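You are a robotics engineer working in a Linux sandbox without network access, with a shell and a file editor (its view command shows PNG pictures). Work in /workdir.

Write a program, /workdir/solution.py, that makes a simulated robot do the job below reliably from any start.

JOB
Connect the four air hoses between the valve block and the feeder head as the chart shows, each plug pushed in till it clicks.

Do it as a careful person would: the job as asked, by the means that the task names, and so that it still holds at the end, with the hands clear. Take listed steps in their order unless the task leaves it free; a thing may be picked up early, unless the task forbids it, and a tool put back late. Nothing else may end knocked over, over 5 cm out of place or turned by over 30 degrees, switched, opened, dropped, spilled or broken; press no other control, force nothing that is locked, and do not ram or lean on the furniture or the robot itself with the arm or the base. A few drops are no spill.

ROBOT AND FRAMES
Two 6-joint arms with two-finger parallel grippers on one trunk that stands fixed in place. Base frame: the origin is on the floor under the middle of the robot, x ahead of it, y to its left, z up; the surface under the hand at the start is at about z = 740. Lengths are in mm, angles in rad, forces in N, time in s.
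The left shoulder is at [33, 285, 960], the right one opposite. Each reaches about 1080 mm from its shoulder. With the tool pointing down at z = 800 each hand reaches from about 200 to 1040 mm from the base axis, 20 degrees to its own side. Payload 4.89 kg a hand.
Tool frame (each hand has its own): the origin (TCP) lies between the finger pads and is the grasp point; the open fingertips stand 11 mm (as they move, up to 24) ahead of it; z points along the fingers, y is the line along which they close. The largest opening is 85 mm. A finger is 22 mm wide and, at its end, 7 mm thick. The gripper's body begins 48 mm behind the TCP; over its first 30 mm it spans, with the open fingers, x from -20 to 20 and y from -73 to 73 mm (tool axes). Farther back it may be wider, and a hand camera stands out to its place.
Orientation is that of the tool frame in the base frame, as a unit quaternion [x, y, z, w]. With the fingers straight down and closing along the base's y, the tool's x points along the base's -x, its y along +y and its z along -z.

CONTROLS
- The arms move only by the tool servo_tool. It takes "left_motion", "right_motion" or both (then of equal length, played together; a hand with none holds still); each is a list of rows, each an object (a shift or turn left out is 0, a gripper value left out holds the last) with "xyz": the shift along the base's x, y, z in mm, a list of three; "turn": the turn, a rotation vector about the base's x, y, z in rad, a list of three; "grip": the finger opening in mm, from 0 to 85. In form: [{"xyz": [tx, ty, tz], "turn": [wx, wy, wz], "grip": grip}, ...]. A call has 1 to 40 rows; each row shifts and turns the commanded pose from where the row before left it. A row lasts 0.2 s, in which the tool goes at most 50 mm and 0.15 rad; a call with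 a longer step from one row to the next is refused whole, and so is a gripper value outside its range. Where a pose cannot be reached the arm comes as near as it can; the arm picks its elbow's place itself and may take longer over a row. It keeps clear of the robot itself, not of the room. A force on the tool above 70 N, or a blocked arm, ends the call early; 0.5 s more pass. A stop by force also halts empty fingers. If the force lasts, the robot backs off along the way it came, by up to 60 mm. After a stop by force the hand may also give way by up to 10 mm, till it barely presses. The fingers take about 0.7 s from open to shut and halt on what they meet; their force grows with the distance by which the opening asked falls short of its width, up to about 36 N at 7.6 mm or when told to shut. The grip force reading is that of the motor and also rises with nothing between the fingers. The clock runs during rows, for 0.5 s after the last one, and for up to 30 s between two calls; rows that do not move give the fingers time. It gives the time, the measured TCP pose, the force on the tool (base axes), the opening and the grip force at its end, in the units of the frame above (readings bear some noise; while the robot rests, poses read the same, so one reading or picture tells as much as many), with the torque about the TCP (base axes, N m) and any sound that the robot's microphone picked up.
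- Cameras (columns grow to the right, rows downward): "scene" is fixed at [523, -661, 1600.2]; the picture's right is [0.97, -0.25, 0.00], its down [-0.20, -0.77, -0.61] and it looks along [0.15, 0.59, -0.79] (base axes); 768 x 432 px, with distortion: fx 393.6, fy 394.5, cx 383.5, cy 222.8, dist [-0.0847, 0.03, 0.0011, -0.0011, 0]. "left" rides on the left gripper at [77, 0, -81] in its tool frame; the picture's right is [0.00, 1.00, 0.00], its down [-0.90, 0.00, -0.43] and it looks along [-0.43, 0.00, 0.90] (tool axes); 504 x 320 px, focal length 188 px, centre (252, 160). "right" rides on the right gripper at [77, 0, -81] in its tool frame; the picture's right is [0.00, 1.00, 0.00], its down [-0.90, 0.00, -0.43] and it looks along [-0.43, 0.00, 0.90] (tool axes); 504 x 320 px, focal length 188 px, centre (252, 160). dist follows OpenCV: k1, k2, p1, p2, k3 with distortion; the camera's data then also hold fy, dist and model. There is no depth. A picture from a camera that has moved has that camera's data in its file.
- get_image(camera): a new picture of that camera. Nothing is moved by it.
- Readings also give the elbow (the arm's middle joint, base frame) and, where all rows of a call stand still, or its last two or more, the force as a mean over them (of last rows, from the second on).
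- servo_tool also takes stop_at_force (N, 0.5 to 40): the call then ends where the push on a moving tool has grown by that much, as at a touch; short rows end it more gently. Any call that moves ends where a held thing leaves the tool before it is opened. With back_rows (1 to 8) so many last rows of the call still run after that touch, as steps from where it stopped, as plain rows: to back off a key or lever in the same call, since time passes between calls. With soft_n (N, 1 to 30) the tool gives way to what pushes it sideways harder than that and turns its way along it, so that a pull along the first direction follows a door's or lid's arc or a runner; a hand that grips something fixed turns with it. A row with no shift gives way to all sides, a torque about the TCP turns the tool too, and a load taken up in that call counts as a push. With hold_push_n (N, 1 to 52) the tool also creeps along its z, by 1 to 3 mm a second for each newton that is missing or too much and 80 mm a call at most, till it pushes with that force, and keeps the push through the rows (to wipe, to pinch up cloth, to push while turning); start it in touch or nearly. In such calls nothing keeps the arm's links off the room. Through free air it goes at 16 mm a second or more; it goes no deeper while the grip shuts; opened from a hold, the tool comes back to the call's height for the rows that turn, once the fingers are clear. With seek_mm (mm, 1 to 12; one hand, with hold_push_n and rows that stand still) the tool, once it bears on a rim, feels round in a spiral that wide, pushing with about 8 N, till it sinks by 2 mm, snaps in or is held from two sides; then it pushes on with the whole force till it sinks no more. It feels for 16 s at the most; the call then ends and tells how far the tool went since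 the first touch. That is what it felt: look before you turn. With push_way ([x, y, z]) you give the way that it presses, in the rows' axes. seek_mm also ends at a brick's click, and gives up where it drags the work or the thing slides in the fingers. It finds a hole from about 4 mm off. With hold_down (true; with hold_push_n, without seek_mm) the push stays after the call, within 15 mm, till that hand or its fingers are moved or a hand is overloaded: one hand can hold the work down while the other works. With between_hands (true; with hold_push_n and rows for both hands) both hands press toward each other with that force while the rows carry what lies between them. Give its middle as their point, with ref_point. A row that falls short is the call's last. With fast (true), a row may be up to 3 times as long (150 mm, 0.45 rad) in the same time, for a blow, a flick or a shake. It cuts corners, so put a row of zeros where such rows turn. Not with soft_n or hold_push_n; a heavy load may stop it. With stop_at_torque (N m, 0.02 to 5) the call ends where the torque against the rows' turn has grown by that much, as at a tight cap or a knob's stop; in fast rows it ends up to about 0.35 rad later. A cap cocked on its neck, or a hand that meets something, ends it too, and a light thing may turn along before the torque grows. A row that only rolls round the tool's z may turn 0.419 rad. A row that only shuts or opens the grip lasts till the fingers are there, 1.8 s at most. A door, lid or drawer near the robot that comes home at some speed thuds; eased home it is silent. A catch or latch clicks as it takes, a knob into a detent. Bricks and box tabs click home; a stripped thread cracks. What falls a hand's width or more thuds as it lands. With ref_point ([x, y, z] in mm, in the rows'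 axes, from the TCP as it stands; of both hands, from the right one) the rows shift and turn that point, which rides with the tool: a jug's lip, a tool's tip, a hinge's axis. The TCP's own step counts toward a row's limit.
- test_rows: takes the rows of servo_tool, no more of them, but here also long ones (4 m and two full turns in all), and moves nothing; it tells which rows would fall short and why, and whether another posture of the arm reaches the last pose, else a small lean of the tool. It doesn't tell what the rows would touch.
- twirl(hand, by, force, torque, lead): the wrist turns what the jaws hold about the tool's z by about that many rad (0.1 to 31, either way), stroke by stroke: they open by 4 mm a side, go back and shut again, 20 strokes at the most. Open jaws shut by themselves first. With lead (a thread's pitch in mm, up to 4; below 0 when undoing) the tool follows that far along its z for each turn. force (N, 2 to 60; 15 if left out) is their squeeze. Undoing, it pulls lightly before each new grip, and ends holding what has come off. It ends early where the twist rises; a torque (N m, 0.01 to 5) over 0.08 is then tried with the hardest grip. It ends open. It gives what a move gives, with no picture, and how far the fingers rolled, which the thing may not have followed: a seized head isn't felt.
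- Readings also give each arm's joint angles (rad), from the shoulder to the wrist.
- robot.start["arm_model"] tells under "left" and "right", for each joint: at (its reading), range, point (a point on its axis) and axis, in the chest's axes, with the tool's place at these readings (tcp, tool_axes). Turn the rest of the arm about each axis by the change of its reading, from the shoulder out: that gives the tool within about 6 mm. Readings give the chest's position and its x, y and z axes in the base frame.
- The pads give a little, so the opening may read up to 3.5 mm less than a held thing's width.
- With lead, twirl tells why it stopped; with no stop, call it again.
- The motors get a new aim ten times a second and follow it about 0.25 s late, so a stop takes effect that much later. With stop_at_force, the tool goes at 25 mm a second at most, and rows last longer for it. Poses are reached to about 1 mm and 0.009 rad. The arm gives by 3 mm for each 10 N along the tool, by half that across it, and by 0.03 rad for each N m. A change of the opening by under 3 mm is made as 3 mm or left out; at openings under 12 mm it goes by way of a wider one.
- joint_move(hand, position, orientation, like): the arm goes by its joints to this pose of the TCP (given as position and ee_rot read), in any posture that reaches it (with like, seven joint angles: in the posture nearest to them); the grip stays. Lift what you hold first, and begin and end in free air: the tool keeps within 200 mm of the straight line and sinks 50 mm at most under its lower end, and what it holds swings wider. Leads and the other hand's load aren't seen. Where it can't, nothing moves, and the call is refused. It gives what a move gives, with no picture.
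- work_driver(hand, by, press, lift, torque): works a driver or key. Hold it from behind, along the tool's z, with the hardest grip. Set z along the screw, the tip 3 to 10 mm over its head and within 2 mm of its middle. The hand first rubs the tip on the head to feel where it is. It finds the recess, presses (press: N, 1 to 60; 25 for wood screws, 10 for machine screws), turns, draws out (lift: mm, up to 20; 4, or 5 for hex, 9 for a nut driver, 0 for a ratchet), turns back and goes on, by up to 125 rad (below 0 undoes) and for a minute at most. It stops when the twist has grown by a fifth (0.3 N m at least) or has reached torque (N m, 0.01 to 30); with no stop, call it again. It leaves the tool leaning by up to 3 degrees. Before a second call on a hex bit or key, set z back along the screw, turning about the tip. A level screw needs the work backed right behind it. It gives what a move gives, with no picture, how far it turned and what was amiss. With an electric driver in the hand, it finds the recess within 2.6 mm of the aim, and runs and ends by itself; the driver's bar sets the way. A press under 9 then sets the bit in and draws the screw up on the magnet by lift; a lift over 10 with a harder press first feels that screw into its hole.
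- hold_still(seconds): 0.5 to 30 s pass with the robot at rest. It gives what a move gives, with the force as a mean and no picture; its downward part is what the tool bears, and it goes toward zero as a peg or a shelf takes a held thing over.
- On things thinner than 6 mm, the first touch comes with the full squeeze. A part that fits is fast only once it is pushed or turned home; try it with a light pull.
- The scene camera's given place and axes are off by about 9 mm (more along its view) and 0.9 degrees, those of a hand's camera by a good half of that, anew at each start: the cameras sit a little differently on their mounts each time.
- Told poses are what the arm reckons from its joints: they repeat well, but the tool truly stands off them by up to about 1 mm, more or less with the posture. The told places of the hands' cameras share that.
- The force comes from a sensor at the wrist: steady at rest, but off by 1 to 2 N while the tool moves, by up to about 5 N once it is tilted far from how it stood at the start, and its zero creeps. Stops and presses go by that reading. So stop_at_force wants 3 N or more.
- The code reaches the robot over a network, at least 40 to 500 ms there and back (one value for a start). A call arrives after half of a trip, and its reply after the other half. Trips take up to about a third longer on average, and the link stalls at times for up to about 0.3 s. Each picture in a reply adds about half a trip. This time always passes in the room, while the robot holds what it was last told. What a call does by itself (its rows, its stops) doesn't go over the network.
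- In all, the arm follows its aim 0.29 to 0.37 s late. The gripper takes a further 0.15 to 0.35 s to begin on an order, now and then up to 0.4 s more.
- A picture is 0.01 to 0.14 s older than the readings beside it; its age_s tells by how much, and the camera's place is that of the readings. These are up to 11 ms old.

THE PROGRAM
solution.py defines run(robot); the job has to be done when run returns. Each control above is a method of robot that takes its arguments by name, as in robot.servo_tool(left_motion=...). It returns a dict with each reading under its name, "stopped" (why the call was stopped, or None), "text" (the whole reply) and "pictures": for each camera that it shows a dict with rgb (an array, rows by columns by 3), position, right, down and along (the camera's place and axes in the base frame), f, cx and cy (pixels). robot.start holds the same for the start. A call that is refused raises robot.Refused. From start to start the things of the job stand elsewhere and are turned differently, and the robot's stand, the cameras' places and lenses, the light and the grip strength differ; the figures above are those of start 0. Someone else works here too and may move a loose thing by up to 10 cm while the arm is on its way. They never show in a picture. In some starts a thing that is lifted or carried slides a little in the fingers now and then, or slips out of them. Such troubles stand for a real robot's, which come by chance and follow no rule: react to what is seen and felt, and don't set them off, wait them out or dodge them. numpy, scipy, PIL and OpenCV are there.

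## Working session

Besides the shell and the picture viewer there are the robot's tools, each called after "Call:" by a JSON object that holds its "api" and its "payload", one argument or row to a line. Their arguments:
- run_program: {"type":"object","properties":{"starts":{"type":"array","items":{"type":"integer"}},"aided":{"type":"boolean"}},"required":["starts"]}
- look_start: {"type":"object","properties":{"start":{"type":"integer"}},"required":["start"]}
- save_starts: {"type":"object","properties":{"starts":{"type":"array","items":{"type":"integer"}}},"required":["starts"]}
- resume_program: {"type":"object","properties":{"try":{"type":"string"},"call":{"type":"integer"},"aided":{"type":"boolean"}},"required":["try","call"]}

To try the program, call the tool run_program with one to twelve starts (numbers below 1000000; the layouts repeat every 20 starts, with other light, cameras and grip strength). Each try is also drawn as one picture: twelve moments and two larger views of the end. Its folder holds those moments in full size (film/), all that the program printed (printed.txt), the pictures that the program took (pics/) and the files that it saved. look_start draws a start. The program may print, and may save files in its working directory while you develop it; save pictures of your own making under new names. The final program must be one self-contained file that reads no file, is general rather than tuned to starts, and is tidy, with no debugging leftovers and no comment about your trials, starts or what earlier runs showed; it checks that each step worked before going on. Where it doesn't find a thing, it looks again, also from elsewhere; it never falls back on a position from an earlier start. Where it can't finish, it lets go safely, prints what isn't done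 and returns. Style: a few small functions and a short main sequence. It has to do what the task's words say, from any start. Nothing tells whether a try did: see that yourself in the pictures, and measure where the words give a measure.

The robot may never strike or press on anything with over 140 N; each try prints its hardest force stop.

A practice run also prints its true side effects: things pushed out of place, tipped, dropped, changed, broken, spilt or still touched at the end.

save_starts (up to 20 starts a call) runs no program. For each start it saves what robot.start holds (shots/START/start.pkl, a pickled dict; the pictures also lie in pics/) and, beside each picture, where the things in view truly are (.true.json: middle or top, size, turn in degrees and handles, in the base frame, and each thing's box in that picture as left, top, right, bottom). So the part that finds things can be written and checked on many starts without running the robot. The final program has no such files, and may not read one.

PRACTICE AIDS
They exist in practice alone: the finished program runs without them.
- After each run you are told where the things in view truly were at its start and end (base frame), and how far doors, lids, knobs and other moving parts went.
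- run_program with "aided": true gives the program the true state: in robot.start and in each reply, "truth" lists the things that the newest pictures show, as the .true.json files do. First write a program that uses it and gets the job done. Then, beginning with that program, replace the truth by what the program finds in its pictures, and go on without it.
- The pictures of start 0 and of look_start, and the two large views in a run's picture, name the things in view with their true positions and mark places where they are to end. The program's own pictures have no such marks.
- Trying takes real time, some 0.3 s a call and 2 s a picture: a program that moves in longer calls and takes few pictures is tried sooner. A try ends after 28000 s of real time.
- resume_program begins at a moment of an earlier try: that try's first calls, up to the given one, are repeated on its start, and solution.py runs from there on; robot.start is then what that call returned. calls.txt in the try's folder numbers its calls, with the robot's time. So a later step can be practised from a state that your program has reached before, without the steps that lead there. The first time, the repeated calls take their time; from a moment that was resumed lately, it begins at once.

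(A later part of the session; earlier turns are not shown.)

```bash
    for view, (k, across) in product(views, enumerate(Block.ACROSS)):
        marks = [] if k in block.plugged else [(np.array([0, across, 0]), view.yellowness, ring)]
        if block.face is not None:
            column = int((across + 100) / Block.STEP)
            marks.append((np.array([0, across, 22]), view.grey, block.face[column - 38:column + 39, 51:94]))
        for spot, image, template in marks:
            mark = block.pose.shifted(*spot)
            towards = mark.local(view.eye)
            if length(towards) < 420 and -towards[0] > 0.35 * length(towards):
                match, pixel = match_mark(view, image, template, mark, reach)
                if match > (0.85 if reach < 5 else 0.75):
                    found.append((view, block, spot, pixel))
    return found


def adjust(blocks, views, reaches, arms=()):
    """Bring the blocks' places, and the given arms' camera mounts, into line with the marks seen."""
    unknowns = [block.place for block in blocks] + [arm.mount for arm in arms]
    expected = np.concatenate([[*block.place[:2], PORT_Z, block.place[3]] for block in blocks] + [np.zeros(7 * len(arms))])
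    leeway = np.array([15, 15, 0.5, 0.05] * len(blocks) + [4, 4, 4, 0.008, 0.008, 0.008, 0.004] * len(arms))

    def misfit(x):
        for unknown, values in zip(unknowns, np.split(x, np.cumsum([len(u) for u in unknowns]))):
            unknown[:] = values
        errors = [(view.project(block.pose.at(spot)) - pixel) / 0.4 for view, block, spot, pixel in seen]
        return np.concatenate(errors + [(x - expected) / leeway])

    for reach in reaches:
        seen = [sighting for block in blocks for sighting in sightings(views, block, reach)]
        misfit(least_squares(misfit, np.concatenate(unknowns), loss="soft_l1", x_scale=leeway).x)
    return seen


def search_face(view, block):
    """Look for the block's face in a wide range round its last place; move the block there if it shows."""
    image, face = cv2.GaussianBlur(view.grey, (0, 0), 1.0), cv2.blur(block.face, (5, 5))[::5, ::5]
    strip = grid([0], np.arange(-230, 230, 2.5), np.arange(-14, 34, 2.5))[0]
    hits = []
    for turn, depth in product(np.arange(-30, 31, 3) * DEG, np.arange(-126, 127, 3)):
        pose = block.pose * Pose(np.array([depth, 0, 0]), frame_of(turn))
        match = cv2.matchTemplate(view.sample(image, pose.at(strip)), face, cv2.TM_CCOEFF_NORMED)[:, 0]
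        hits.append((match.max(), *pose.at([0, 2.5 * match.argmax() - 130, 0]), pose.yaw))
    if max(hits)[0] > 0.5:
        block.place[:] = max(hits)[1:]


def track(block, views):
    """Update the block's place from its marks. Tells whether they confirm it."""
    before = block.place.copy()
    if len(adjust([block], views, (10, 3))) >= 4 and length(block.place[:2] - before[:2]) < 14 \
            and any(spot[2] for _, _, spot, _ in sightings(views, block, 3)):
        return True
    block.place[:] = before
    return False


E
cat > src/e_arm.py <<'E'
# ---------------------------------------------------------------- the arms

def clearance(points, blocks):
    """Each point's distance from the nearest part of the blocks."""
    gaps = []
    for pose, low, high in (box for block in blocks for box in block.boxes()):
        outside = np.maximum(low - pose.local(points), pose.local(points) - high)
        gaps.append(length(np.maximum(outside, 0)) + np.minimum(outside.max(-1), 0))
    return np.min(gaps, 0)


def hand_outline(opening):
    """Points on the gripper and its camera, in the tool's frame."""
    back = np.arange(0, 140, 6.0)
    half_x = np.interp(back, [42, 46, 92, 98], [11, 20, 20, 38])
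    half_y = np.interp(back, [14, 16, 37, 51, 88, 110], [opening / 2 + 7, opening / 2 + 13, opening / 2 + 13,
                                                         31 + 0.45 * opening, 61 + 0.13 * opening, 60])
    edge = grid([-1, 1], np.linspace(-1, 1, 9)).reshape(-1, 2)
    body = [(u * x, v * y, FINGER - s) for s, x, y in zip(back, half_x, half_y) for u, v in edge]
    boxes = [grid([64, 100], [-15, 15], [-110, -74]), grid([-57], [-18, 18], [-140, -92])]
    return np.vstack([body] + [box.reshape(-1, 3) for box in boxes])


class Arm:
    def __init__(self, robot, name):
        self.robot, self.name, self.side, self.reading = robot, name, SIDE[name], robot.start
        self.shoulder = np.add(robot.start["chest position"], robot.start["arm_model"][name]["point"][0])
        self.mount, self.cast = np.zeros(7), np.ones(3)
        self.clicks = 0
        self.held = None  # the pose of a plug in the tool's frame

    @property
    def pose(self):
        return Pose(np.array(self.reading[self.name + "_position"]),
                    Rotation.from_quat(self.reading[self.name + "_ee_rot"]).as_matrix())

    @property
    def force(self):
        return np.array(self.reading.get(self.name + "_mean force", self.reading[self.name + "_contact_force"]))

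    width = property(lambda self: self.reading[self.name + "_width"])

    def look(self):
        return View(self, self.robot.get_image(camera=self.name)["pictures"][self.name])

    def swing(self, pose):
        """The shoulder's turn for a pose of the tool, and how far the arm then has to stretch."""
        wrist = pose.at([0, 0, -242]) - self.shoulder
        turn = bearing(wrist) + self.side * np.arcsin(min(134 / length(wrist[:2]), 1))
        link = np.cross(pose.frame[:, 2], left_of(turn))
        wrist -= 100 * link / length(link)
        return turn, np.hypot(wrist @ heading(turn), wrist[2])

    def angles(self, pose):
        """The tool's yaw, roll and lean, with the yaw counted the way that the wrist can turn."""
        yaw, roll, pitch = Rotation.from_matrix(pose.frame * [-1, 1, -1]).as_euler("ZXY")
        turn = self.swing(pose)[0]
        return np.array([turn + wrap(yaw - turn), roll, -pitch])

    def reaches(self, pose):
        turn, stretch = self.swing(pose)
        return stretch < 795 and abs(self.angles(pose)[0] - turn) < 2.85

    def servo(self, rows, **options):
        try:
            self.reading = self.robot.servo_tool(**{self.name + "_motion": rows}, **options)
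        except self.robot.Refused as refusal:
            raise Setback(f"a move was refused: {refusal}")
        self.clicks += "snap" in str(self.reading.get("heard", ""))
        return self.reading["stopped"]

    def shift(self, vector, rows=1, **options):
        return self.servo([{"xyz": (np.asarray(vector) / rows).tolist()}] * rows, **options)

    def grip(self, opening):
        self.servo([{"grip": opening}])

    def move(self, goal, step=40, grip=None, guard=None):
        """Go straight to a pose of the tool. A guard is the force at which the way counts as barred."""
        for _ in range(2):
            start, first, last = self.pose, self.angles(self.pose), self.angles(goal)
            count = int(min(max(length(goal.point - start.point) / step, abs(last - first).sum() / 0.13), 39)) + 1
            frames = [start.frame] + [tool_axes(*angles) for angles in np.linspace(first, last, count + 1)[1:]]
            rows = [{"xyz": ((goal.point - start.point) / count).tolist(),
                     "turn": Rotation.from_matrix(after @ before.T).as_rotvec().tolist()}
                    for before, after in zip(frames, frames[1:])]
            rows[0].update({} if grip is None else {"grip": grip})
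            stopped = self.servo(rows, **({"stop_at_force": guard} if guard else {}))
            if stopped:
                raise Setback(f"the {self.name} hand was stopped: {stopped}")
            if length(goal.point - self.pose.point) < 2.5:
                return
        if length(goal.point - self.pose.point) > 6:
            raise Setback(f"the {self.name} hand fell short of its goal")

    def rise(self, height=BENCH + 200):
        """Draw back along the fingers, then go up to where nothing stands in the way."""
        if self.pose.point[2] < min(height, BENCH + 130) - 10:
            self.move(self.pose.shifted(0, 0, -70), step=20)
        if self.pose.point[2] < height - 10:
            self.move(self.pose.raised(height - self.pose.point[2]))

    def fly(self, goal, grip=None):
        """Go to a pose over the top of everything on the bench."""
        self.rise()
        self.move(goal.raised(max(BENCH + 200 - goal.point[2], 0)), grip=grip)
        if goal.point[2] < BENCH + 200:
            self.move(goal)

    def park(self):
        home = Pose(np.array([430, 450 * self.side, BENCH + 340]), tool_axes(0))
        if length(self.pose.point - home.point) > 20:
            self.fly(home)

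    def carry(self, plug, **options):
        """Move the held plug to a pose."""
        self.move(plug * self.held.inverse(), **options)
        if self.width < 8:
            raise Setback("the plug slipped out")


E
cat > src/f_cell.py <<'E'
# ---------------------------------------------------------------- getting to know the bench

class Cell:
    """The arms and what is known of the bench."""

    def __init__(self, robot):
        self.arms = [Arm(robot, name) for name in SIDE]
        self.blocks = []
        self.last_seen = {}

    def other(self, arm):
        return self.arms[arm is self.arms[0]]

    def take(self, arm):
        """Have the other arm out of this one's way."""
        self.other(arm).park()
        return arm

    def nearest_arm(self, point):
        return self.take(self.arms[int(point[1] < 0)])

    def room(self, tool, opening):
        """How far the hand stays from the blocks at this pose."""
        return clearance(tool.at(hand_outline(opening)), self.blocks).min()


def facing(point, yaw, lean, back, height):
    return Pose(point - back * heading(yaw) + height * UP, tool_axes(yaw, 0, lean * DEG))


def find_blocks(cell):
    for x, y in ((480, 100), (420, -100), (560, -40), (400, 180)):
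        arm = cell.nearest_arm([x, y])
        arm.fly(Pose(np.array([x, y, BENCH + 240]), tool_axes(0, 0, 32 * DEG)), grip=85)
        rows = port_rows(arm.look())
        if rows[1][0] > 0.13:
            return sorted((block for _, block in rows), key=lambda block: -block.place[1])
    raise Setback("the two blocks are not to be seen")


def survey(cell):
    """Find both blocks, and calibrate the hand cameras on their ports."""
    blocks, views = find_blocks(cell), []
    middle = (blocks[0].place[:3] + blocks[1].place[:3]) / 2
    for arm, block in zip(cell.arms, blocks):
        centre, yaw = block.place[:3], block.place[3]
        cell.take(arm).fly(facing(middle, 0, 35, 150, 150), grip=85)
        views.append(arm.look())
        bench = views[-1].sample(np.float32(views[-1].picture["rgb"]), middle + grid(range(-170, -60, 5), range(-200, 200, 5), [-47])[:, :, 0])
        cast = np.median(bench, (0, 1)) / PAINT["bench"]
        arm.cast = cast / cast[1]
        for turn, lean, back, height in ((0, 30, 90, 85), (0.5, 25, 70, 100), (-0.5, 25, 70, 100), (0, 0, 60, 130)):
            arm.move(facing(centre, yaw + turn, lean, back, height))
            views.append(arm.look())
    seen = adjust(blocks, views, (16, 6, 3), cell.arms)
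    if min(sum(sighting[1] is block for sighting in seen) for block in blocks) < 12:
        raise Setback("the ports do not show clearly")
    for block, own in zip(blocks, (views[1:4], views[6:9])):
        block.face = np.median([view.sample(view.grey, block.pose.at(Block.FACE)) for view in own], 0)
    # The valve's labels are single digits, the feeder's are words.
    cell.blocks = sorted(blocks, key=lambda block: np.mean(block.face[:, 58:86] > block.face[:, 58:86].mean() * 1.15))


def relocate(cell, arm, block):
    """Find a block again that is not where it was."""
    for turn, back in ((0, 130), (0.4, 200), (-0.4, 200)):
        arm.fly(facing(block.place[:3], block.place[3] + turn, 20, back, 170))
        view = arm.look()
        search_face(view, block)
        if track(block, [view]):
            return
    raise Setback("a block is not to be seen")


def look_down(cell, point):
    """Two views of the bench round a point."""
    arm, views = cell.nearest_arm(point), []
    for aside in (50, -50):
        goal = Pose(np.array([point[0] + 10, point[1] + aside * arm.side, BENCH + 205]), tool_axes(0))
        while not arm.reaches(goal) and goal.point[0] > 500:
            goal.point[0] -= 20
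        arm.fly(goal, grip=85)
        views.append(arm.look())
    return views


def loose_plugs(cell, colour, wanted):
    """Look from place after place till so many plugs of this colour are found; gives them with their views."""
    left, right = sorted((block.pose for block in cell.blocks), key=lambda pose: -pose.point[1])
    lookouts = [block.at([ahead, aside * side, 0]) for block, side in ((left, 1), (right, -1))
                for ahead, aside in ((-110, -40), (-110, 200), (50, 240), (-60, 420), (170, 300))]
    hints = cell.last_seen.get(colour, [])
    if hints:
        hint = np.mean(hints, 0)
        lookouts = [hint] + sorted(lookouts, key=lambda point: length(point - hint))
    found = []
    for point in lookouts:
        views = look_down(cell, point)
        for name in CHART:
            plugs = [plug for plug in lying_plugs(views, name) if clearance(plug.point, cell.blocks) > 0]
            if plugs and (name == colour or name not in cell.last_seen):
                cell.last_seen[name] = [plug.point for plug in plugs[:2]]
            for rough in plugs[:3] if name == colour else ():
                plug = fit_plug(views, colour, rough, np.array([8, 8, 6, 0.3, 0.15]))
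                if plug.score > 0.5 and all(length(plug.point - known.point) > 18 for known, _ in found):
                    found.append((plug, views))
        if len(found) >= wanted:
            break
    if not found:
        raise Setback(f"no loose {colour} plug is to be seen")
    return found[:wanted]


E
cat > src/g_pick.py <<'E'
# ---------------------------------------------------------------- picking a plug up

@dataclass
class Grasp:
    arm: Arm
    tool: Pose
    opening: float
    true: bool  # whether it holds the plug well enough to plug it in


def hold_for(yaw, roll, lean, opening, point):
    """The tool's pose with the fingers round a point and their lowest corner just over the bench."""
    frame = tool_axes(yaw, roll, lean)
    tips = grid([-11, 11], [-opening / 2 - 7, opening / 2 + 7], [FINGER]).reshape(-1, 3) @ frame.T
    height = BENCH + 1 - tips[:, 2].min()
    return Pose(point + frame[:, 2] * (height - point[2]) / frame[2, 2], frame)


def true_hold(plug):
    return hold_for(plug.yaw, 0, LEAN, 26, plug.at([-3, 0, 0]))


def entry_roll(cell, arm, port):
    """The roll about the port's axis at which the hand best gets there, and the room that it then has."""
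    options = []
    for roll in np.array([0, 8, -8, 16, -16, 24, -24, 32, -32]) * DEG:
        frame = tool_axes(port.pose.yaw, roll, LEAN)
        tools = [Pose(port.pose.at([depth, 0, 0]) - GRIP * frame[:, 2], frame) for depth in (-17, -45, -70)]
        if all(arm.reaches(tool) for tool in tools):
            room = min(clearance(tool.at(hand_outline(24)), [cell.blocks[port.block is cell.blocks[0]]]).min() for tool in tools)
            options.append((min(room, 10) - 3 * abs(roll), room, roll))
    return max(options)[:0:-1] if options else (0.0, -np.inf)


def plan_grasp(cell, plug, port):
    """The best way to take the plug: a true hold if there is room for it, else one to move it with."""
    options = []
    for arm in cell.arms:
        enters = entry_roll(cell, arm, port)[1] > 0
        tool = true_hold(plug)
        stretch = max(arm.swing(tool)[1], arm.swing(Pose(port.pose.point, tool_axes(0, 0, LEAN)))[1]) / 1000
        if arm.reaches(tool) and cell.room(tool, 26) > 4:
            options.append((stretch + 5 * (not enters), Grasp(arm, tool, 26, enters)))
            continue
        for flip, turn, roll, lean in product((0, 180), (0, 20, -20, 45, -45), (0, 8, -8, 15, -15, 22, -22), (0, 15, 30)):
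            opening = 23 + 0.3 * abs(turn)
            tool = hold_for(plug.yaw + (flip + turn) * DEG, roll * DEG, lean * DEG, opening, plug.point)
            shallow = max(tool.at([0, 0, FINGER])[2] - BENCH - 4, 0)
            cost = 10 + stretch + shallow + abs(turn) / 12 + flip / 180 + abs(roll) / 20 + lean / 100
            if shallow < 5 and arm.reaches(tool):
                room = min(cell.room(tool, opening), cell.room(tool.shifted(0, 0, -50), opening))
                options.append((cost + max(4 - room, 0), Grasp(arm, tool, opening, False)))
    if not options:
        raise Setback("the plug is out of reach")
    return min(options, key=lambda option: option[0])[1]


def touch_down(arm, tool):
    """Lower the hand to a pose till it touches. Gives how much higher than expected that was."""
    arm.move(tool.shifted(0, 0, -12), step=10, guard=8)
    arm.move(tool.shifted(0, 0, -9))
    arm.shift(14 * tool.frame[:, 2], rows=7, stop_at_force=4)
    return arm.pose.point[2] + 1 - tool.point[2]


def pick_up(cell, plug, views, port):
    """Take a plug from the bench. Gives the grasp."""
    grasp = plan_grasp(cell, plug, port)
    arm = cell.take(grasp.arm)
    arm.rise()
    arm.move(grasp.tool.shifted(0, 0, -180), grip=grasp.opening)
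    arm.move(grasp.tool.shifted(0, 0, -65))
    close = fit_plug(views + [arm.look()], port.colour, plug, np.array([5, 5, 5, 0.2, 0.15]))
    if close.score < 0.5:
        raise Setback("the plug is no longer where it was seen")
    tool = Pose(grasp.tool.point + (close.point - plug.point) * [1, 1, 0], frame_of(close.yaw - plug.yaw) @ grasp.tool.frame)
    arm.move(tool.shifted(0, 0, -50))
    early = touch_down(arm, tool)
    arm.servo([{"xyz": [0, 0, 1]}, {"grip": 0}])
    if arm.width < 4:
        raise Setback("the fingers missed the plug")
    grasp.true = grasp.true and abs(early) < 1.8 and abs(close.point[2] - LYING_Z) < 2.5 and 13.5 < arm.width < 15.8
    lying = Pose(np.array([*close.point[:2], LYING_Z + early if grasp.true else close.point[2]]), frame_of(close.yaw))
    arm.held = arm.pose.inverse() * lying
    if grasp.true:
        arm.held = Pose(arm.held.point * [1, 0, 1], tool_axes(0, 0, LEAN).T)
    return grasp


def free_spot(cell, arm, views, port, anchor):
    """A bare place near the held plug where it can be taken with a true hold."""
    plug = arm.pose * arm.held
    spots = grid(np.arange(-200, 201, 10), np.arange(-200, 201, 10), [0]).reshape(-1, 3) + [*plug.point[:2], BENCH]
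    footprint = grid(np.arange(-48, 41, 4), np.arange(-30, 31, 3), [0]).reshape(-1, 3) @ frame_of(plug.yaw).T
    clutter = 1 - np.mean([view.sample(view.bare_bench(), spots[:, None] + footprint) for view in views], (0, 2))
    way = spots - plug.point
    cost = 1500 * clutter + length(way) + np.maximum(-way @ plug.axis, 0) + 0.3 * length(spots - port.pose.point)
    cost += 5 * np.maximum(80 - clearance(spots, cell.blocks), 0)
    if anchor:
        cost += 5 * np.maximum(length(spots - anchor.pose.at([-40, 0, 0])) - 360, 0)
    for k in np.argsort(cost)[:200]:
        spot = Pose(np.array([*spots[k, :2], LYING_Z]), plug.frame)
        tools = [Pose(plug.point + share * (spot.point - plug.point) + 15 * UP, plug.frame) * arm.held.inverse() for share in (0.3, 0.6, 1)]
        if arm.reaches(tools[-1]) and min(cell.room(tool, 15) for tool in tools) > 0 and plan_grasp(cell, spot, port).true:
            return spot
    return Pose(np.array([*plug.point[:2], LYING_Z]), plug.frame)


def lay_down(cell, arm, views, port, anchor):
    spot = free_spot(cell, arm, views, port, anchor)
    cell.last_seen[port.colour] = [spot.point]
    arm.move(arm.pose.shifted(0, 0, -15), step=8)
    arm.carry(spot.raised(15), step=15, guard=12)
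    arm.shift([0, 0, -20], rows=10, stop_at_force=4)
    arm.servo([{"xyz": [0, 0, 2]}, {"grip": max(arm.width + 10, 26)}])
    arm.held = None
    arm.rise()


E
cat > src/h_insert.py <<'E'
# ---------------------------------------------------------------- plugging in

def bring_to(cell, arm, port, drags):
    """Carry the held plug round the front of the blocks to above and before its port."""
    start, goal = arm.pose * arm.held, port.pose.shifted(-70, 0, 80)
    arm.carry(start.raised(20), step=8)
    arm.carry(start.raised(80), step=15)
    lane = min(block.pose.at([0, side, 0])[0] for block in cell.blocks for side in (100, -100))
    straight = np.linspace(start.point + 80 * UP, goal.point, 20)
    corners = []
    if drags:
        lane = max(lane - 240, 390)
        corners = [[min(lane, start.point[0]), start.point[1]], [lane, (start.point[1] + 2 * goal.point[1]) / 3]]
    elif clearance(straight[3:], cell.blocks).min() < 45:
        corners = [[min(lane - 80, start.point[0]), start.point[1]], [lane - 80, goal.point[1]]]
    for corner, share in zip(corners, (0.3, 0.8)):
        yaw = start.yaw + share * wrap(goal.yaw - start.yaw)
        arm.carry(Pose(np.array([*corner, goal.point[2]]), frame_of(yaw)), step=20)
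    arm.carry(goal, step=20)


def take_aim(cell, arm, port, roll):
    """See where the port is and how the plug sits in the fingers, and set the nose before the hole."""
    views = [arm.look()]
    if not track(port.block, views):
        relocate(cell, arm, port.block)
        arm.carry(port.pose.shifted(-70, 0, 80), step=20)
        views = [arm.look()]
    rolled = Pose(np.zeros(3), frame_of(0, roll))
    arm.carry((port.pose * rolled).shifted(-69, 0, 12), step=15)
    views.append(arm.look())
    if not track(port.block, views):
        raise Setback("the port does not show clearly")
    plug = fit_plug(views[1:], port.colour, arm.pose * arm.held, np.array([3, 0.3, 0.25, 0.01, 0.05]))
    if plug.score < 0.6:
        raise Setback("the plug does not show in the fingers")
    arm.held = arm.pose.inverse() * plug
    return port.pose * rolled


def push(arm, hole, tip, force, deepest):
    """Push a point of the tool along the hole's axis till a click, the force or the depth. Gives the depth."""
    arm.servo([{}, {}, {}])
    rest, clicks = arm.force, arm.clicks
    for _ in range(60):
        offset, load = hole.local(arm.pose.at(tip)), (arm.force - rest) @ hole.frame
        entered = offset[0] > 3
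        if arm.clicks > clicks or offset[0] > deepest or -load[0] > (force if entered else 9):
            break
        step = np.clip(0.15 * load if entered else -0.7 * offset, -1, 1)
        step[0] = 1.5 if -load[0] < 20 else 2.5
        arm.servo([{"xyz": (hole.frame @ step).tolist()}, {}, {}])
    arm.shift(hole.frame @ [0.35 * load[0], 0, 0])
    return offset[0]


def start_plug(arm, port, hole):
    """Feel for the hole with the held plug, push it in as far as this hold allows, and let go."""
    clicks = arm.clicks
    for across, up in PECKS:
        aim = hole.shifted(0, across, up)
        arm.carry(aim.shifted(-32, 0, 0), step=10)
        arm.carry(aim.shifted(-31, 0, 0))
        depth = push(arm, aim, arm.held.at([NOSE[1], 0, 0]), 19, SEAT + 2.5)
        if depth > 5:
            break
        arm.shift(-6 * hole.axis)
    else:
        raise Setback("the plug does not find the hole")
    port.block.plugged.add(port.index)
    port.clicked = arm.clicks > clicks
    arm.grip(24)
    arm.held = None
    arm.rise(BENCH + 150)


def brace_pose(cell, arm, port):
    """A pose with the shut fingers just behind the block, as near to the port's axis as the arm gets."""
    for aside, roll, lean in product((0, 20, 40), (35, 45), (0, -12)):
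        frame = tool_axes(port.pose.yaw, -arm.side * roll * DEG, lean * DEG)
        tip = port.pose.at([98, arm.side * aside, 12])
        tool = Pose(tip - FINGER * frame[:, 2], frame)
        if arm.reaches(tool) and min(cell.room(tool.raised(height), 0) for height in (0, 30, 60)) > 0 \
                and abs(port.block.pose.local(tip)[1]) < 92:
            return tool


def see_plug_in(cell, arm, port):
    """Look at a port. Gives the pose of the plug in it, or None."""
    views = []
    for turn in (0.45, -0.45):
        goal = facing(port.pose.point, port.pose.yaw + turn, 20, 85, 105)
        while not arm.reaches(goal):
            goal.point += 0.03 * (arm.shoulder - goal.point) * [1, 1, 0]
        arm.move(goal, grip=60) if views else arm.fly(goal, grip=60)
        views.append(arm.look())
    if not track(port.block, views):
        relocate(cell, arm, port.block)
        raise Setback("a block has moved")
    plug = fit_plug(views, port.colour, port.pose.shifted(SEAT - 3 - NOSE[1], 0, 0), np.array([5, 2, 3, 0.1, 0.15]))
    return plug if plug.score > 0.5 else None


def press_home(cell, port, braced):
    """Take a started plug by its collar and push on its barrel, the other hand behind the block if asked."""
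    plans = []
    for arm in cell.arms:
        roll, room = entry_roll(cell, arm, port)
        brace = brace_pose(cell, cell.other(arm), port) if braced else None
        stretch = arm.swing(Pose(port.pose.point, tool_axes(0, 0, LEAN)))[1]
        plans.append((1e4 * (room < 0) + 1e3 * (braced and brace is None) + stretch, arm, roll, brace))
    _, arm, roll, brace = min(plans, key=lambda plan: plan[0])
    plug = see_plug_in(cell, cell.take(arm), port)
    if plug is None:
        port.block.plugged.discard(port.index)
        raise Setback("the plug has come out of its port")
    hole = port.pose * Pose(np.zeros(3), frame_of(0, roll))
    depth = hole.local(plug.point)[0] + NOSE[1]
    frame = tool_axes(hole.yaw, roll, LEAN)
    tool = Pose(hole.at([depth - 54, 0, -2]) - GRIP * frame[:, 2], frame)
    arm.move(tool.shifted(0, 0, -70), grip=24)
    arm.move(tool, step=10, guard=8)
    arm.move(tool)
    arm.grip(0)
    if brace is not None:
        helper, brace = cell.other(arm), brace_pose(cell, cell.other(arm), port) or brace
        helper.move(brace.raised(160).shifted(0, 0, -80), grip=0)
        helper.move(brace.raised(70))
        helper.move(brace, step=10, guard=8)
        helper.shift(-18 * hole.axis, rows=9, stop_at_force=6)
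    clicks = arm.clicks
    push(arm, hole, arm.pose.local(hole.at([depth - 2.5, 0, 0])), 52 if braced else 40, SEAT + (9 if braced else 4))
    port.clicked = arm.clicks > clicks
    arm.grip(24)
    if brace is not None:
        helper.shift(8 * hole.axis)
        helper.move(helper.pose.raised(100), step=20)
        helper.park()
    arm.rise(BENCH + 150)


E
cat > src/i_main.py <<'E'
# ---------------------------------------------------------------- the job

def choose_end(cell, ends):
    """Which port of a hose comes next, and the plug for it with its views."""
    free = [port for port in ends if not port.plugged]
    found = loose_plugs(cell, ends[0].colour, len(free))
    middle = np.mean([plug.at([-100, 0, 0]) for plug, _ in found], 0)
    port = max(free, key=lambda port: length(port.pose.point - middle))
    # The plug on the left of the pair goes to the port on the left, so that the hose does not cross itself.
    to_left = port.pose.point[1] >= max(end.pose.point[1] for end in ends)
    leftward = left_of(bearing(sum(plug.axis for plug, _ in found)))
    found.sort(key=lambda pair: pair[0].point @ leftward, reverse=bool(to_left))
    cell.last_seen[port.colour] = [found[-1][0].point]
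    drags = len(found) == 2 and length(found[1][0].point - port.pose.point) > 400
    return port, *found[0], drags


def plug_in_next(cell, ends):
    port, plug, views, drags = choose_end(cell, ends)
    anchor = next((end for end in ends if end.plugged), None)
    grasp = pick_up(cell, plug, views, port)
    if not grasp.true:
        return lay_down(cell, grasp.arm, views, port, anchor)
    bring_to(cell, grasp.arm, port, drags)
    hole = take_aim(cell, grasp.arm, port, entry_roll(cell, grasp.arm, port)[0])
    start_plug(grasp.arm, port, hole)


def let_go(cell):
    """Put down what the hands hold and take them up."""
    for arm in cell.arms:
        try:
            if arm.held is not None and arm.width > 8:
                arm.shift([-40, 0, 0], rows=4, stop_at_force=10)
                arm.shift([0, 0, BENCH + 20 - arm.pose.point[2]], rows=20, stop_at_force=4)
            if arm.pose.point[2] < BENCH + 130:
                arm.grip(26)
            arm.held = None
            arm.rise()
        except Setback as setback:
            print(setback)


def connect(cell, ends):
    presses = {port.name: 0 for port in ends}
    for _ in range(16):
        if all(port.clicked for port in ends):
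            return
        try:
            started = [port for port in ends if port.plugged and not port.clicked]
            if started:
                presses[started[0].name] += 1
                press_home(cell, started[0], braced=presses[started[0].name] > 1)
            else:
                plug_in_next(cell, ends)
        except Setback as setback:
            print(f"{ends[0].colour} hose: {setback}")
            let_go(cell)


def run(robot):
    cell = Cell(robot)
    survey(cell)
    hoses = [[Port(name, colour, block, names.index(name)) for name, block, names in zip(pair, cell.blocks, PORT_NAMES)]
             for colour, pair in CHART.items()]
    for ends in hoses:
        connect(cell, ends)
    for arm in cell.arms:
        arm.park()
    missing = [f"{port.colour} at {port.name}" for ends in hoses for port in ends if not port.clicked]
    print("Not done: " + ", ".join(missing) if missing else "All four hoses are connected.")
E
python3 - <<'E'
a=open('/workdir/src/a_geom.py').read()
a=a.replace("SEAT = 14.0\n","SEAT = 14.0  # how deep a nose goes in\nPECKS = ((0, 0), (0, 2), (0, -2), (2, 0), (-2, 0), (0, 4), (0, -4), (2.5, 3), (-2.5, 3), (2.5, -3), (-2.5, -3))\n")
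open('/workdir/src/a_geom.py','w').write(a)
E
cat > src/z_dev.py <<'E'


# ================= dev logging (not in the final file)
import pickle as _pk, traceback as _tb, functools as _ft
_LOG=[]; _TXT=[]; _ST={'n':0,'t':0,'truth':[],'depth':0}
def _f(x):
    if isinstance(x,Pose): return f"P({x.point[0]:.1f},{x.point[1]:.1f},{x.point[2]:.1f} y{x.yaw/DEG:.1f} p{x.pitch/DEG:.1f} s{x.score:.2f})"
    if isinstance(x,(float,np.floating)): return f"{x:.2f}"
    if isinstance(x,np.ndarray): return str(np.round(x,2).tolist()) if x.size<9 else 'arr'
    if isinstance(x,(list,tuple)): return '['+' '.join(map(_f,x[:4]))+(f' ..{len(x)}' if len(x)>4 else '')+']'
    if isinstance(x,Port): return f"{x.colour}@{x.name}"
    if isinstance(x,Arm): return x.name
    if isinstance(x,Block): return f"B({x.place[0]:.1f},{x.place[1]:.1f},{x.place[2]:.1f} y{x.place[3]/DEG:.1f})"
    if isinstance(x,Grasp): return f"G({x.arm.name} {np.round(x.arm.angles(x.tool)/DEG).tolist()} o{x.opening} {x.true} w{x.arm.width})"
    if isinstance(x,View): return f"v{x.picture.get('k')}"
    if isinstance(x,Cell): return ''
    return str(x)[:60]
def _say(s): _TXT.append(f"{_ST['n']:4d} {_ST['t']:6.1f} "+' '*_ST['depth']+s)
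class _Proxy:
    def __init__(s,r): s.r=r; s.start=r.start; s.Refused=r.Refused
    def __getattr__(s,name):
        def call(**k):
            _ST['n']+=1; o=getattr(s.r,name)(**k)
            if 'clock' in o: _ST['t']=o['clock']
            if name=='get_image':
                p=o['pictures'][k['camera']]; p['k']=len(_LOG); _ST['truth']=o.get('truth') or []
                _LOG.append(dict(p,cam=k['camera'],truth=_ST['truth'],tag=str(_ST['n']),last=_ST.get(k['camera'])))
            if name=='servo_tool':
                h='left' if 'left_motion' in k else 'right'; _ST[h]={q:v for q,v in o.items() if q not in('pictures','truth')}
                ex=[x for x in o['text'].split('\n') if not x.startswith(('left','right','chest','clock'))]
                if _ST.get('push'):
                    hole,tip,arm=_ST['push']; arm.reading=o
                    _ST.setdefault('rest',arm.force); q=hole.local(arm.pose.at(tip)); f=(arm.force-_ST['rest'])@hole.frame
                    _ST['line'].append(f"{q[0]:.1f},{q[1]:.1f},{q[2]:.1f}:{-f[0]:.0f},{f[1]:.0f},{f[2]:.0f}{o.get('heard','')}")
                elif ex and not(len(ex)==1 and 'stop_at_force' in k and o['stopped'] and 0): _say(f"  . {h} {o[h+'_position']} F{o[h+'_contact_force']} w{o[h+'_width']} "+' '.join(ex)[:200])
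            return o
        return call
def _near(colour,p):
    T=[t for t in _ST['truth'] if t['name']==colour+' plug']
    if not T: return ''
    t=min(T,key=lambda t:length(np.array(t['centre'])-p.point)); y=(t['yaw']+90)*DEG; pi=(t['tilt']-90)*DEG
    c=np.array(t['centre'])-2.5*heading(y,pi)
    return f" err{_f((p.point-c)@p.frame)} dy{wrap(p.yaw-y)/DEG:.1f} truepitch{t['tilt']-90}"
def _trace(name):
    fn=globals()[name]
    def w(*a,**k):
        if name=='push': _ST.update(push=(a[1],a[2],a[0]),line=[]); _ST.pop('rest',None)
        if name in _OPEN: _say(f"{name} "+' '.join(map(_f,a))+(str(k) if k else ''))
        _ST['depth']+=1
        try: r=fn(*a,**k)
        except Setback as e: _say(f"!! {name}: {e}"); raise
        finally: _ST['depth']-=1; _ST['push']=None
        if name=='push': _say('push '+' | '.join(_ST['line']))
        elif name=='fit_plug': _say(f"fit {_f(a[0])} {_f(r)} moved{_f(a[2].local(r.point))}"+_near(a[1],r))
        elif name=='track': _say(f"track {_f(a[0])} {_f(a[1])} {r} n={len(sightings(a[1],a[0],3))}")
        elif name=='survey': _say('survey '+_f(a[0].blocks)+str([np.round(x.mount,3).tolist()+np.round(x.cast,2).tolist() for x in a[0].arms])); _ST['cal']={x.name:(x.mount.copy(),x.cast.copy()) for x in a[0].arms}; _ST['blocks']=[(b.place.copy(),b.face) for b in a[0].blocks]
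        elif r is not None: _say(f"{name} -> {_f(r)}")
        return r
    globals()[name]=w
_OPEN=['connect','pick_up','lay_down','bring_to','take_aim','start_plug','press_home','relocate','let_go','make_way']
for _n in _OPEN+['push','fit_plug','track','survey','touch_down','free_spot','see_plug_in']:
    if _n in globals(): _trace(_n)
_run=run
def run(robot):
    try: _run(_Proxy(robot))
    except Exception: _say(_tb.format_exc()); print(_tb.format_exc()[-600:])
    finally:
        open('trace.txt','w').write('\n'.join(_TXT)+'\n'); _pk.dump(_LOG,open('log.pkl','wb')); _pk.dump({k:_ST.get(k) for k in('cal','blocks')},open('cal.pkl','wb'))
E
cat > build.sh <<'E'
#!/bin/sh
cd /workdir
if [ "$1" = final ]; then cat src/[a-y]_*.py > solution.py; else cat src/[a-z]_*.py > solution.py; fi
python3 -c "import solution" && wc -l solution.py
E
chmod +x build.sh; ./build.sh
```

```text
1002 solution.py
```

Call:
{"api": "run_program", "payload": {
  "starts": [1],
  "aided": true
}}

```text
start 1: the program ran to its end; ended at 1067 s after 771 calls; force stops 0; side effects: pressed on rewinder with the arm or base; picture: runs/011_start1/film.png
truly, at the start (base frame, mm): red hose middle [525.0, 312.0, 743.0]; red plug middle [534.0, 174.0, 747.0], turned 163.0 degrees; red plug middle [439.0, 204.0, 747.0], turned 163.0 degrees; yellow hose middle [658.0, -195.0, 743.0]; yellow plug middle [795.0, -211.0, 747.0], turned -118.0 degrees; yellow plug middle [748.0, -299.0, 747.0], turned -118.0 degrees; blue hose middle [627.0, 469.0, 743.0]; blue plug middle [732.0, 558.0, 747.0], turned -71.0 degrees; blue plug middle [764.0, 463.0, 747.0], turned -71.0 degrees; green hose middle [503.0, -151.0, 743.0]; green plug middle [462.0, -20.0, 747.0], turned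 -4.0 degrees; green plug middle [561.0, -26.0, 747.0], turned -4.0 degrees; feeder head middle [703.0, 13.0, 805.0], turned -117.0 degrees; valve block middle [683.0, 250.0, 801.0], turned -75.0 degrees
truly, at the end (base frame, mm): red hose middle [536.0, 181.0, 764.0]; red plug middle [632.0, 308.0, 788.0], turned -76.0 degrees; red plug middle [668.0, 56.0, 788.0], turned -117.0 degrees; yellow hose middle [443.0, 230.0, 718.0]; yellow plug middle [642.0, 263.0, 788.0], turned -76.0 degrees; yellow plug middle [371.0, 206.0, 535.0], turned -179.0 degrees; blue hose middle [439.0, 35.0, 716.0]; blue plug middle [381.0, 65.0, 530.0], turned -11.0 degrees; blue plug middle [626.0, -26.0, 788.0], turned -117.0 degrees; green hose middle [534.0, 109.0, 765.0]; green plug middle [664.0, 174.0, 788.0], turned -76.0 degrees; green plug middle [647.0, 15.0, 788.0], turned -116.0 degrees; rubber sucker middle [970.0, -275.0, 749.0], turned -90.0 degrees; rubber sucker middle [970.0, -345.0, 749.0], turned -90.0 degrees; feeder head middle [703.0, 13.0, 805.0], turned -117.0 degrees; valve block middle [698.0, 253.0, 801.0], turned -76.0 degrees
omething outside); the commanded pose is now the measured one
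yellow hose: the right hand was stopped: stopped in row 2 (right hand): the arm was blocked (forearm on something outside); the commanded pose is now the measured one
yellow hose: the right hand was stopped: stopped in row 2 (right hand): the arm was blocked (forearm on something outside); the commanded pose is now the measured one
yellow hose: the right hand was stopped: stopped in row 2 (right hand): the arm was blocked (forearm on something outside); the commanded pose is now the measured one
yellow hose: the right hand was stopped: stopped in row 2 (right hand): the arm was blocked (forearm on something outside); the commanded pose is now the measured one
yellow hose: the right hand was stopped: stopped in row 2 (right hand): the arm was blocked (forearm on something outside); the commanded pose is now the measured one
yellow hose: the right hand was stopped: stopped in row 2 (right hand): the arm was blocked (forearm on something outside); the commanded pose is now the measured one
yellow hose: the right hand was stopped: stopped in row 2 (right hand): the arm was blocked (forearm on something outside); the commanded pose is now the measured one
yellow hose: the right hand was stopped: stopped in row 2 (right hand): the arm was blocked (forearm on something outside); the commanded pose is now the measured one
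yellow hose: the right hand was stopped: stopped in row 2 (right hand): the arm was blocked (forearm on something outside); the commanded pose is now the measured one
yellow hose: the right hand was stopped: stopped in row 2 (right hand): the arm was blocked (forearm on something outside); the commanded pose is now the measured one
yellow hose: the right hand was stopped: stopped in row 2 (right hand): the arm was blocked (forearm on something outside); the commanded pose is now the measured one
^^^^^^^^^^^^^^
  File "solution.py", line 932, in run
    arm.park()
    ~~~~~~~~^^
  File "solution.py", line 482, in park
    self.fly(home)
    ~~~~~~~~^^^^^^
  File "solution.py", line 475, in fly
    self.move(goal.raised(max(BENCH + 200 - goal.point[2], 0)), grip=grip)
    ~~~~~~~~~^^^^^^^^^^^^^^^^^^^^^^^^^^^^^^^^^^^^^^^^^^^^^^^^^^^^^^^^^^^^^
  File "solution.py", line 459, in move
    raise Setback(f"the {self.name} hand was stopped: {stopped}")
<run_path>.Setback: the right hand was stopped: stopped in row 3 (right hand): the arm was blocked; the commanded pose is now the measured one
```

```bash
cd /workdir && head -c 11000 runs/011_start1/trace.txt | cut -c1-330
```

```text
  27   34.5 survey [B(644.1,239.7,787.9 y14.9) B(666.8,31.5,787.3 y-26.7)][[-2.473, -0.811, 4.019, -0.005, 0.007, -0.004, 0.003, 1.0, 1.0, 0.99], [6.594, 2.974, 6.178, 0.001, -0.002, 0.004, 0.001, 0.96, 1.0, 1.04]]
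  27   34.5 connect  [red@1 red@CARRY]
  33   44.8  fit [v11 v12] P(439.5,206.9,747.3 y-107.2 p0.1 s0.81) moved[-0.86, -1.24, -0.12] err[-0.41, -0.36, 0.28] dy-0.2 truepitch0
  33   44.8  fit [v11 v12] P(534.9,177.3,747.2 y-107.0 p-1.7 s0.78) moved[0.19, 0.63, -0.21] err[-0.89, -0.08, 0.17] dy-0.0 truepitch0
  33   44.8  pick_up  P(439.5,206.9,747.3 y-107.2 p0.1 s0.81) [v11 v12] red@CARRY
  36   51.3   fit [v11 v12 v13] P(439.0,206.9,746.8 y-107.0 p-0.6 s0.81) moved[0.11, -0.48, -0.43] err[-0.3, -0.84, -0.16] dy0.0 truepitch0
  40   58.0      . left [441.1, 214.0, 765.7] F[0.7, -0.1, 1.5] w26.4 stopped in row 7 (left hand): the force on the tool changed by as much as was asked; the commanded pose now lies on the row's line, as far along as the tool got
  40   58.0   touch_down -> 0.35
  41   59.8  pick_up -> G(left [-107.0, 0.0, 15.0] o26 True w14.8)
  41   59.8  bring_to  left red@CARRY False
  44   65.9  take_aim  left red@CARRY 0.00
  45   65.9   track B(666.5,31.5,787.5 y-26.6) [v14] True n=4
  47   68.0   track B(666.4,31.4,787.5 y-26.6) [v14 v15] True n=6
  47   68.0   fit [v15] P(616.0,82.7,799.2 y-26.8 p3.3 s0.90) moved[0.79, -0.07, 0.06] err[-0.01, 0.62, 0.24] dy0.2 truepitch0
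  47   68.0  take_aim -> P(676.7,51.9,787.5 y-26.6 p0.0 s0.00)
  47   68.0  start_plug left red@CARRY P(676.7,51.9,787.5 y-26.6 p0.0 s0.00)
  57   81.5   push -4.3,0.4,0.1:-0,0,0 | -2.6,-0.1,0.1:-0,-0,-0 | -1.7,-0.2,0.1:-0,0,-0 | 0.4,-0.6,0.0:-0,-0,-0 | 0.8,-0.4,0.4:3,-1,1 | 0.8,-0.3,0.3:7,-1,4 | 1.0,-0.1,0.3:13,-2,5 | 0.2,1.2,-0.6:-0,-0,0
  77  107.5   push -4.3,-0.8,-0.0:-0,0,0 | -3.1,0.1,0.1:0,-0,-0 | -1.3,-0.2,0.3:0,-0,-0 | -0.1,0.6,0.1:0,1,0 | 1.7,-0.1,-0.7:0,0,0 | 2.5,-0.3,-0.0:1,0,-0 | 3.6,0.0,-0.2:3,0,-0 | 4.6,0.0,-0.5:4,1,0 | 6.6,-0.2,-0.4:5,-1,1 | 7.4,0.2,-0.5:5,-1,-1 | 8.5,-0.1,-0.3:8,-1,1 | 9.0,-0.1,-0.3:10,-1,1 | 9.5,-0.2,-0.4:13,0,-0 | 10.5,0.1,-0.6:
  85  116.6  fit [v16 v17] P(649.0,122.1,747.2 y-39.0 p1.1 s0.82) moved[-0.53, 0.43, -0.2] err[-0.41, 0.35, -0.79] dy-0.0 truepitch0
  85  116.6  pick_up  P(649.0,122.1,747.2 y-39.0 p1.1 s0.82) [v16 v17] red@1
  88  121.6   fit [v16 v17 v18] P(648.9,121.9,746.7 y-39.0 p0.3 s0.81) moved[0.06, -0.18, -0.46] err[-0.33, 0.17, -1.25] dy-0.0 truepitch0
  92  127.8      . left [644.9, 115.8, 774.2] F[-0.5, -0.6, 0.8] w22.8 stopped in row 4 (left hand): the force on the tool changed by as much as was asked; the commanded pose now lies on the row's line, as far along as the tool got
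  92  127.8   touch_down -> 6.91
  93  129.6   !! pick_up: the fingers missed the plug
  93  129.6  let_go 
 100  137.8  fit [v19 v20] P(651.0,122.5,746.9 y-38.5 p0.5 s0.84) moved[0.45, 1.18, -0.47] err[-0.65, 0.77, -1.06] dy-0.5 truepitch0
 100  137.8  pick_up  P(651.0,122.5,746.9 y-38.5 p0.5 s0.84) [v19 v20] red@1
 103  142.8   fit [v19 v20 v21] P(651.1,122.3,746.7 y-38.3 p-0.3 s0.83) moved[0.18, -0.14, -0.19] err[-0.45, 0.64, -1.25] dy-0.3 truepitch0
 107  149.0      . left [646.3, 116.5, 774.1] F[-1.1, -0.2, 1.0] w23.2 stopped in row 5 (left hand): the force on the tool changed by as much as was asked; the commanded pose now lies on the row's line, as far along as the tool got
 107  149.0   touch_down -> 6.81
 108  150.8   !! pick_up: the fingers missed the plug
 108  150.8  let_go 
 115  159.6  fit [v22 v23] P(651.9,122.9,746.8 y-38.2 p-0.4 s0.83) moved[-0.58, 1.22, -0.59] err[-0.27, 0.19, -1.19] dy-0.2 truepitch0
 115  159.6  pick_up  P(651.9,122.9,746.8 y-38.2 p-0.4 s0.83) [v22 v23] red@1
 118  164.4   fit [v22 v23 v24] P(652.1,122.5,746.2 y-38.0 p0.1 s0.83) moved[0.35, -0.21, -0.64] err[0.07, -0.02, -1.83] dy-0.0 truepitch0
 122  170.6      . left [647.8, 116.0, 774.4] F[-0.7, -0.3, 1.5] w23.6 stopped in row 4 (left hand): the force on the tool changed by as much as was asked; the commanded pose now lies on the row's line, as far along as the tool got
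 122  170.6   touch_down -> 7.11
 123  172.4   !! pick_up: the fingers missed the plug
 123  172.4  let_go 
 130  181.1  fit [v25 v26] P(654.0,122.4,746.9 y-36.8 p0.8 s0.83) moved[-0.72, -0.53, -0.52] err[-0.53, 0.72, -1.11] dy0.2 truepitch0
 130  181.1  pick_up  P(654.0,122.4,746.9 y-36.8 p0.8 s0.83) [v25 v26] red@1
 133  186.1   fit [v25 v26 v27] P(654.1,122.4,746.6 y-36.7 p0.0 s0.83) moved[0.07, 0.01, -0.26] err[-0.44, 0.73, -1.38] dy0.3 truepitch0
 137  193.3      . left [650.1, 122.4, 764.7] F[-0.3, 0.3, 1.5] w36.9 stopped in row 7 (left hand): the force on the tool changed by as much as was asked; the commanded pose now lies on the row's line, as far along as the tool got
 137  193.3   touch_down -> -0.65
 138  195.1  pick_up -> G(left [8.0, 0.0, 15.0] o36.5 False w14.8)
 138  195.1  lay_down  left [v25 v26] red@1 red@CARRY
 138  195.1   free_spot -> P(594.1,122.4,747.4 y-36.7 p0.0 s0.00)
 141  202.2     . left [590.0, 121.9, 765.8] F[-0.1, -1.0, -0.1] w14.8 stopped in row 10 (left hand): the force on the tool changed by as much as was asked; the commanded pose now lies on the row's line, as far along as the tool got
 148  209.9  fit [v28 v29] P(600.6,127.7,745.6 y-0.2 p-0.3 s0.85) moved[-1.48, -0.07, -1.82] err[0.14, 0.66, -1.42] dy-0.2 truepitch0
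 148  209.9  pick_up  P(600.6,127.7,745.6 y-0.2 p-0.3 s0.85) [v28 v29] red@1
 151  213.3   fit [v28 v29 v30] P(600.6,127.5,745.9 y0.0 p0.3 s0.85) moved[0.01, -0.18, 0.3] err[0.14, 0.47, -1.12] dy0.0 truepitch0
 155  220.1      . left [592.5, 126.8, 765.2] F[0.0, -1.1, 0.8] w26.0 stopped in row 7 (left hand): the force on the tool changed by as much as was asked; the commanded pose now lies on the row's line, as far along as the tool got
 155  220.1   touch_down -> -0.15
 156  221.7  pick_up -> G(left [-0.0, 0.0, 15.0] o26 True w14.8)
 156  221.7  bring_to  left red@1 False
 159  227.2  take_aim  left red@1 0.00
 160  227.2   track B(644.5,239.6,787.5 y14.9) [v31] True n=5
 162  229.2   track B(644.4,239.6,787.4 y14.9) [v31 v32] True n=10
 162  229.2   fit [v32] P(559.9,288.6,800.4 y15.1 p3.1 s0.90) moved[-0.55, 0.11, 0.04] err[0.34, 0.13, 0.34] dy0.1 truepitch0
 162  229.2  take_aim -> P(626.6,306.3,787.4 y14.9 p0.0 s0.00)
 162  229.2  start_plug left red@1 P(626.6,306.3,787.4 y14.9 p0.0 s0.00)
 172  243.1   push -3.3,-0.1,0.6:-0,0,0 | -2.2,0.5,-0.5:0,-0,-0 | -0.3,-0.2,0.2:0,0,-0 | 0.6,-0.4,0.5:2,0,1 | 2.0,-0.1,1.4:6,-0,2 | 2.3,-0.2,1.5:8,-0,5 | 2.2,-0.1,1.4:13,1,9 | 1.1,0.5,0.6:2,0,4
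 195  273.2   push -4.3,-0.1,-0.1:-0,0,0 | -3.0,-0.4,-0.1:0,-0,-0 | -1.1,1.0,-0.4:0,-0,-0 | 0.1,-0.6,-0.4:1,0,-0 | 1.4,0.4,0.1:1,0,-1 | 2.5,0.2,-0.7:2,-0,-2 | 2.9,0.2,-0.7:4,1,-3 | 4.1,0.2,-0.5:7,1,-2 | 6.1,0.1,-0.6:7,1,-3 | 7.1,0.3,-0.7:6,1,-2 | 7.9,0.1,-0.8:10,1,0 | 8.3,0.2,-0.8:12,0,1 | 8.4,0.1,-0.8:14,0,-1 | 9.0,0.2,-0.9:17,
 198  277.5  press_home  red@1{'braced': False}
 204  284.1    track B(646.6,243.5,787.9 y12.5) [v33 v34] True n=11
 204  284.1    fit [v33 v34] P(614.9,305.8,789.0 y15.1 p-0.5 s0.87) moved[-1.47, -1.24, 1.08] err[-1.5, 0.9, 0.93] dy0.1 truepitch-1
 204  284.1   see_plug_in -> P(614.9,305.8,789.0 y15.1 p-0.5 s0.87)
 222  311.4   push 7.0,0.0,0.0:-0,0,0 | 7.0,-0.0,0.1:4,1,1 | 7.0,-0.1,-0.2:8,1,1 | 7.1,-0.1,-1.3:13,0,1 | 7.2,0.3,-1.6:16,-1,1 | 9.8,0.3,-2.2:14,1,0 | 9.8,0.3,-2.1:17,0,0 | 12.0,1.0,-1.6:15,1,0 | 12.1,1.0,-1.9:17,1,2 | 14.5,1.2,-1.4:15,2,0 | 16.8,1.9,-1.3:15,2,1 | 16.8,1.9,-1.5:17,1,2 | 18.5,2.5,-1.1:17,2,-0 | 18.4,2.6,-0.4:2,2,
 225  315.3  press_home  red@1{'braced': True}
 232  327.0    track B(651.8,246.8,787.3 y9.1) [v35 v36] True n=10
 232  327.0    fit [v35 v36] P(625.2,311.6,787.7 y11.9 p0.2 s0.87) moved[0.02, -0.75, 0.39] err[-0.33, 0.21, -0.3] dy-0.1 truepitch0
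 232  327.0   see_plug_in -> P(625.2,311.6,787.7 y11.9 p0.2 s0.87)
 240  345.2     . left [727.7, 342.7, 818.3] F[1.1, -0.5, -0.4] w0.0 stopped in row 7 (left hand): the force on the tool changed by as much as was asked; the commanded pose now lies on the row's line, as far along as the tool got
 248  355.8   push 8.5,-0.1,0.0:-0,0,0 | 8.5,-0.1,-0.1:4,-1,0 | 8.6,-0.1,-0.0:8,-2,1 | 8.6,0.2,-0.4:11,-2,1 | 8.5,0.7,-0.9:15,-1,1 | 8.5,0.6,-0.9:18,-0,0 | 10.7,0.7,-0.8:17,0,-0snap | 10.8,0.2,-0.2:2,2,-2
 255  366.3 connect  [green@4 green@BLOW]
 260  371.9  fit [v37 v38] P(461.0,-21.7,746.9 y86.3 p-4.0 s0.82) moved[-0.97, 1.17, -0.51] err[0.77, 0.86, -0.06] dy0.3 truepitch0
 260  371.9  fit [v37 v38] P(560.9,-28.0,747.0 y85.1 p-3.0 s0.76) moved[0.67, -0.71, -0.37] err[0.46, -0.03, 0.05] dy-0.9 truepitch0
 260  371.9  pick_up  P(461.0,-21.7,746.9 y86.3 p-4.0 s0.82) [v37 v38] green@4
 264  381.2   fit [v37 v38 v39] P(461.1,-21.5,747.8 y86.4 p-0.4 s0.82) moved[0.08, -0.05, 0.95] err[0.91, 0.82, 0.84] dy0.4 truepitch0
 268  388.0      . left [460.5, -29.7, 765.4] F[-0.2, 0.4, 1.4] w26.0 stopped in row 7 (left hand): the force on the tool changed by as much as was asked; the commanded pose now lies on the row's line, as far along as the tool got
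 268  388.0   touch_down -> 0.05
 269  389.6  pick_up -> G(left [86.0, 0.0, 15.0] o26 True w14.8)
 269  389.6  bring_to  left green@4 False
 272  395.9  take_aim  left green@4 0.00
 273  395.9   track B(651.4,246.9,787.7 y9.2) [v40] True n=5
 275  397.9   track B(651.1,246.9,787.8 y9.3) [v40 v41] True n=9
 275  397.9   fit [v41] P(595.7,167.3,800.4 y9.5 p3.9 s0.86) moved[1.14, 0.03, 0.06] err[0.31, 0.66, 0.38] dy0.5 truepitch0
 275  397.9  take_aim -> P(662.3,178.8,787.8 y9.3 p0.0 s0.00)
 275  397.9  start_plug left green@4 P(662.3,178.8,787.8 y9.3 p0.0 s0.00)
 297  428.1   push -4.0,0.4,0.7:-0,0,0 | -2.4,0.3,0.5:0,-0,0 | -1.2,0.4,-0.6:0,-0,0 | 0.3,0.1,0.5:0,-0,0 | 1.3,-0.0,-1.0:1,-1,0 | 3.3,-0.1,0.8:2,-0,1 | 3.6,-0.1,0.9:4,-0,1 | 4.9,-0.1,0.9:5,0,1 | 5.9,-0.0,0.7:8,1,1 | 8.6,0.3,1.1:5,-0,1 | 8.9,0.0,1.0:8,1,1 | 9.1,0.0,1.0:9,1,2 | 9.6,0.1,0.8:13,1,2 | 10.2,0.1,1.0:15,1,1 | 10.6,0.1,1
 300  432.1  press_home  green@4{'braced': False}
 306  438.7    track B(653.4,245.8,788.1 y10.9) [v42 v43] True n=9
 306  438.7    fit [v42 v43] P(648.6,175.9,789.7 y9.0 p-3.2 s0.86) moved[-2.02, 1.27, 1.57] err[-0.89, 0.43, 0.47] dy-0.0 truepitch-3
 306  438.7   see_plug_in -> P(648.6,175.9,789.7 y9.0 p-3.2 s0.86)
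 324  466.0   push 6.5,0.0,0.0:-0,0,0 | 6.5,0.1,-0.0:4,1,1 | 6.5,0.0,-0.1:9,1,1 | 6.6,-0.2,-0.4:14,1,1 | 7.6,-0.8,-0.2:15,0,1 | 8.9,-1.2,-0.7:15,-0,1 | 10.9,-1.0,-0.5:15,-0,0 | 11.6,-1.1,-0.7:16,-1,0 | 13.3,-1.9,-1.1:15,-2,0 | 14.4,-1.9,-1.3:16,-2,0 | 15.5,-2.2,-1.2:16,-2,-0 | 16.9,-2.9,-1.3:16,-2,-0 | 18.5,-3.4,-1.2:16,-3,-0 | 
 327  470.6  press_home  green@4{'braced': True}
 334  
```

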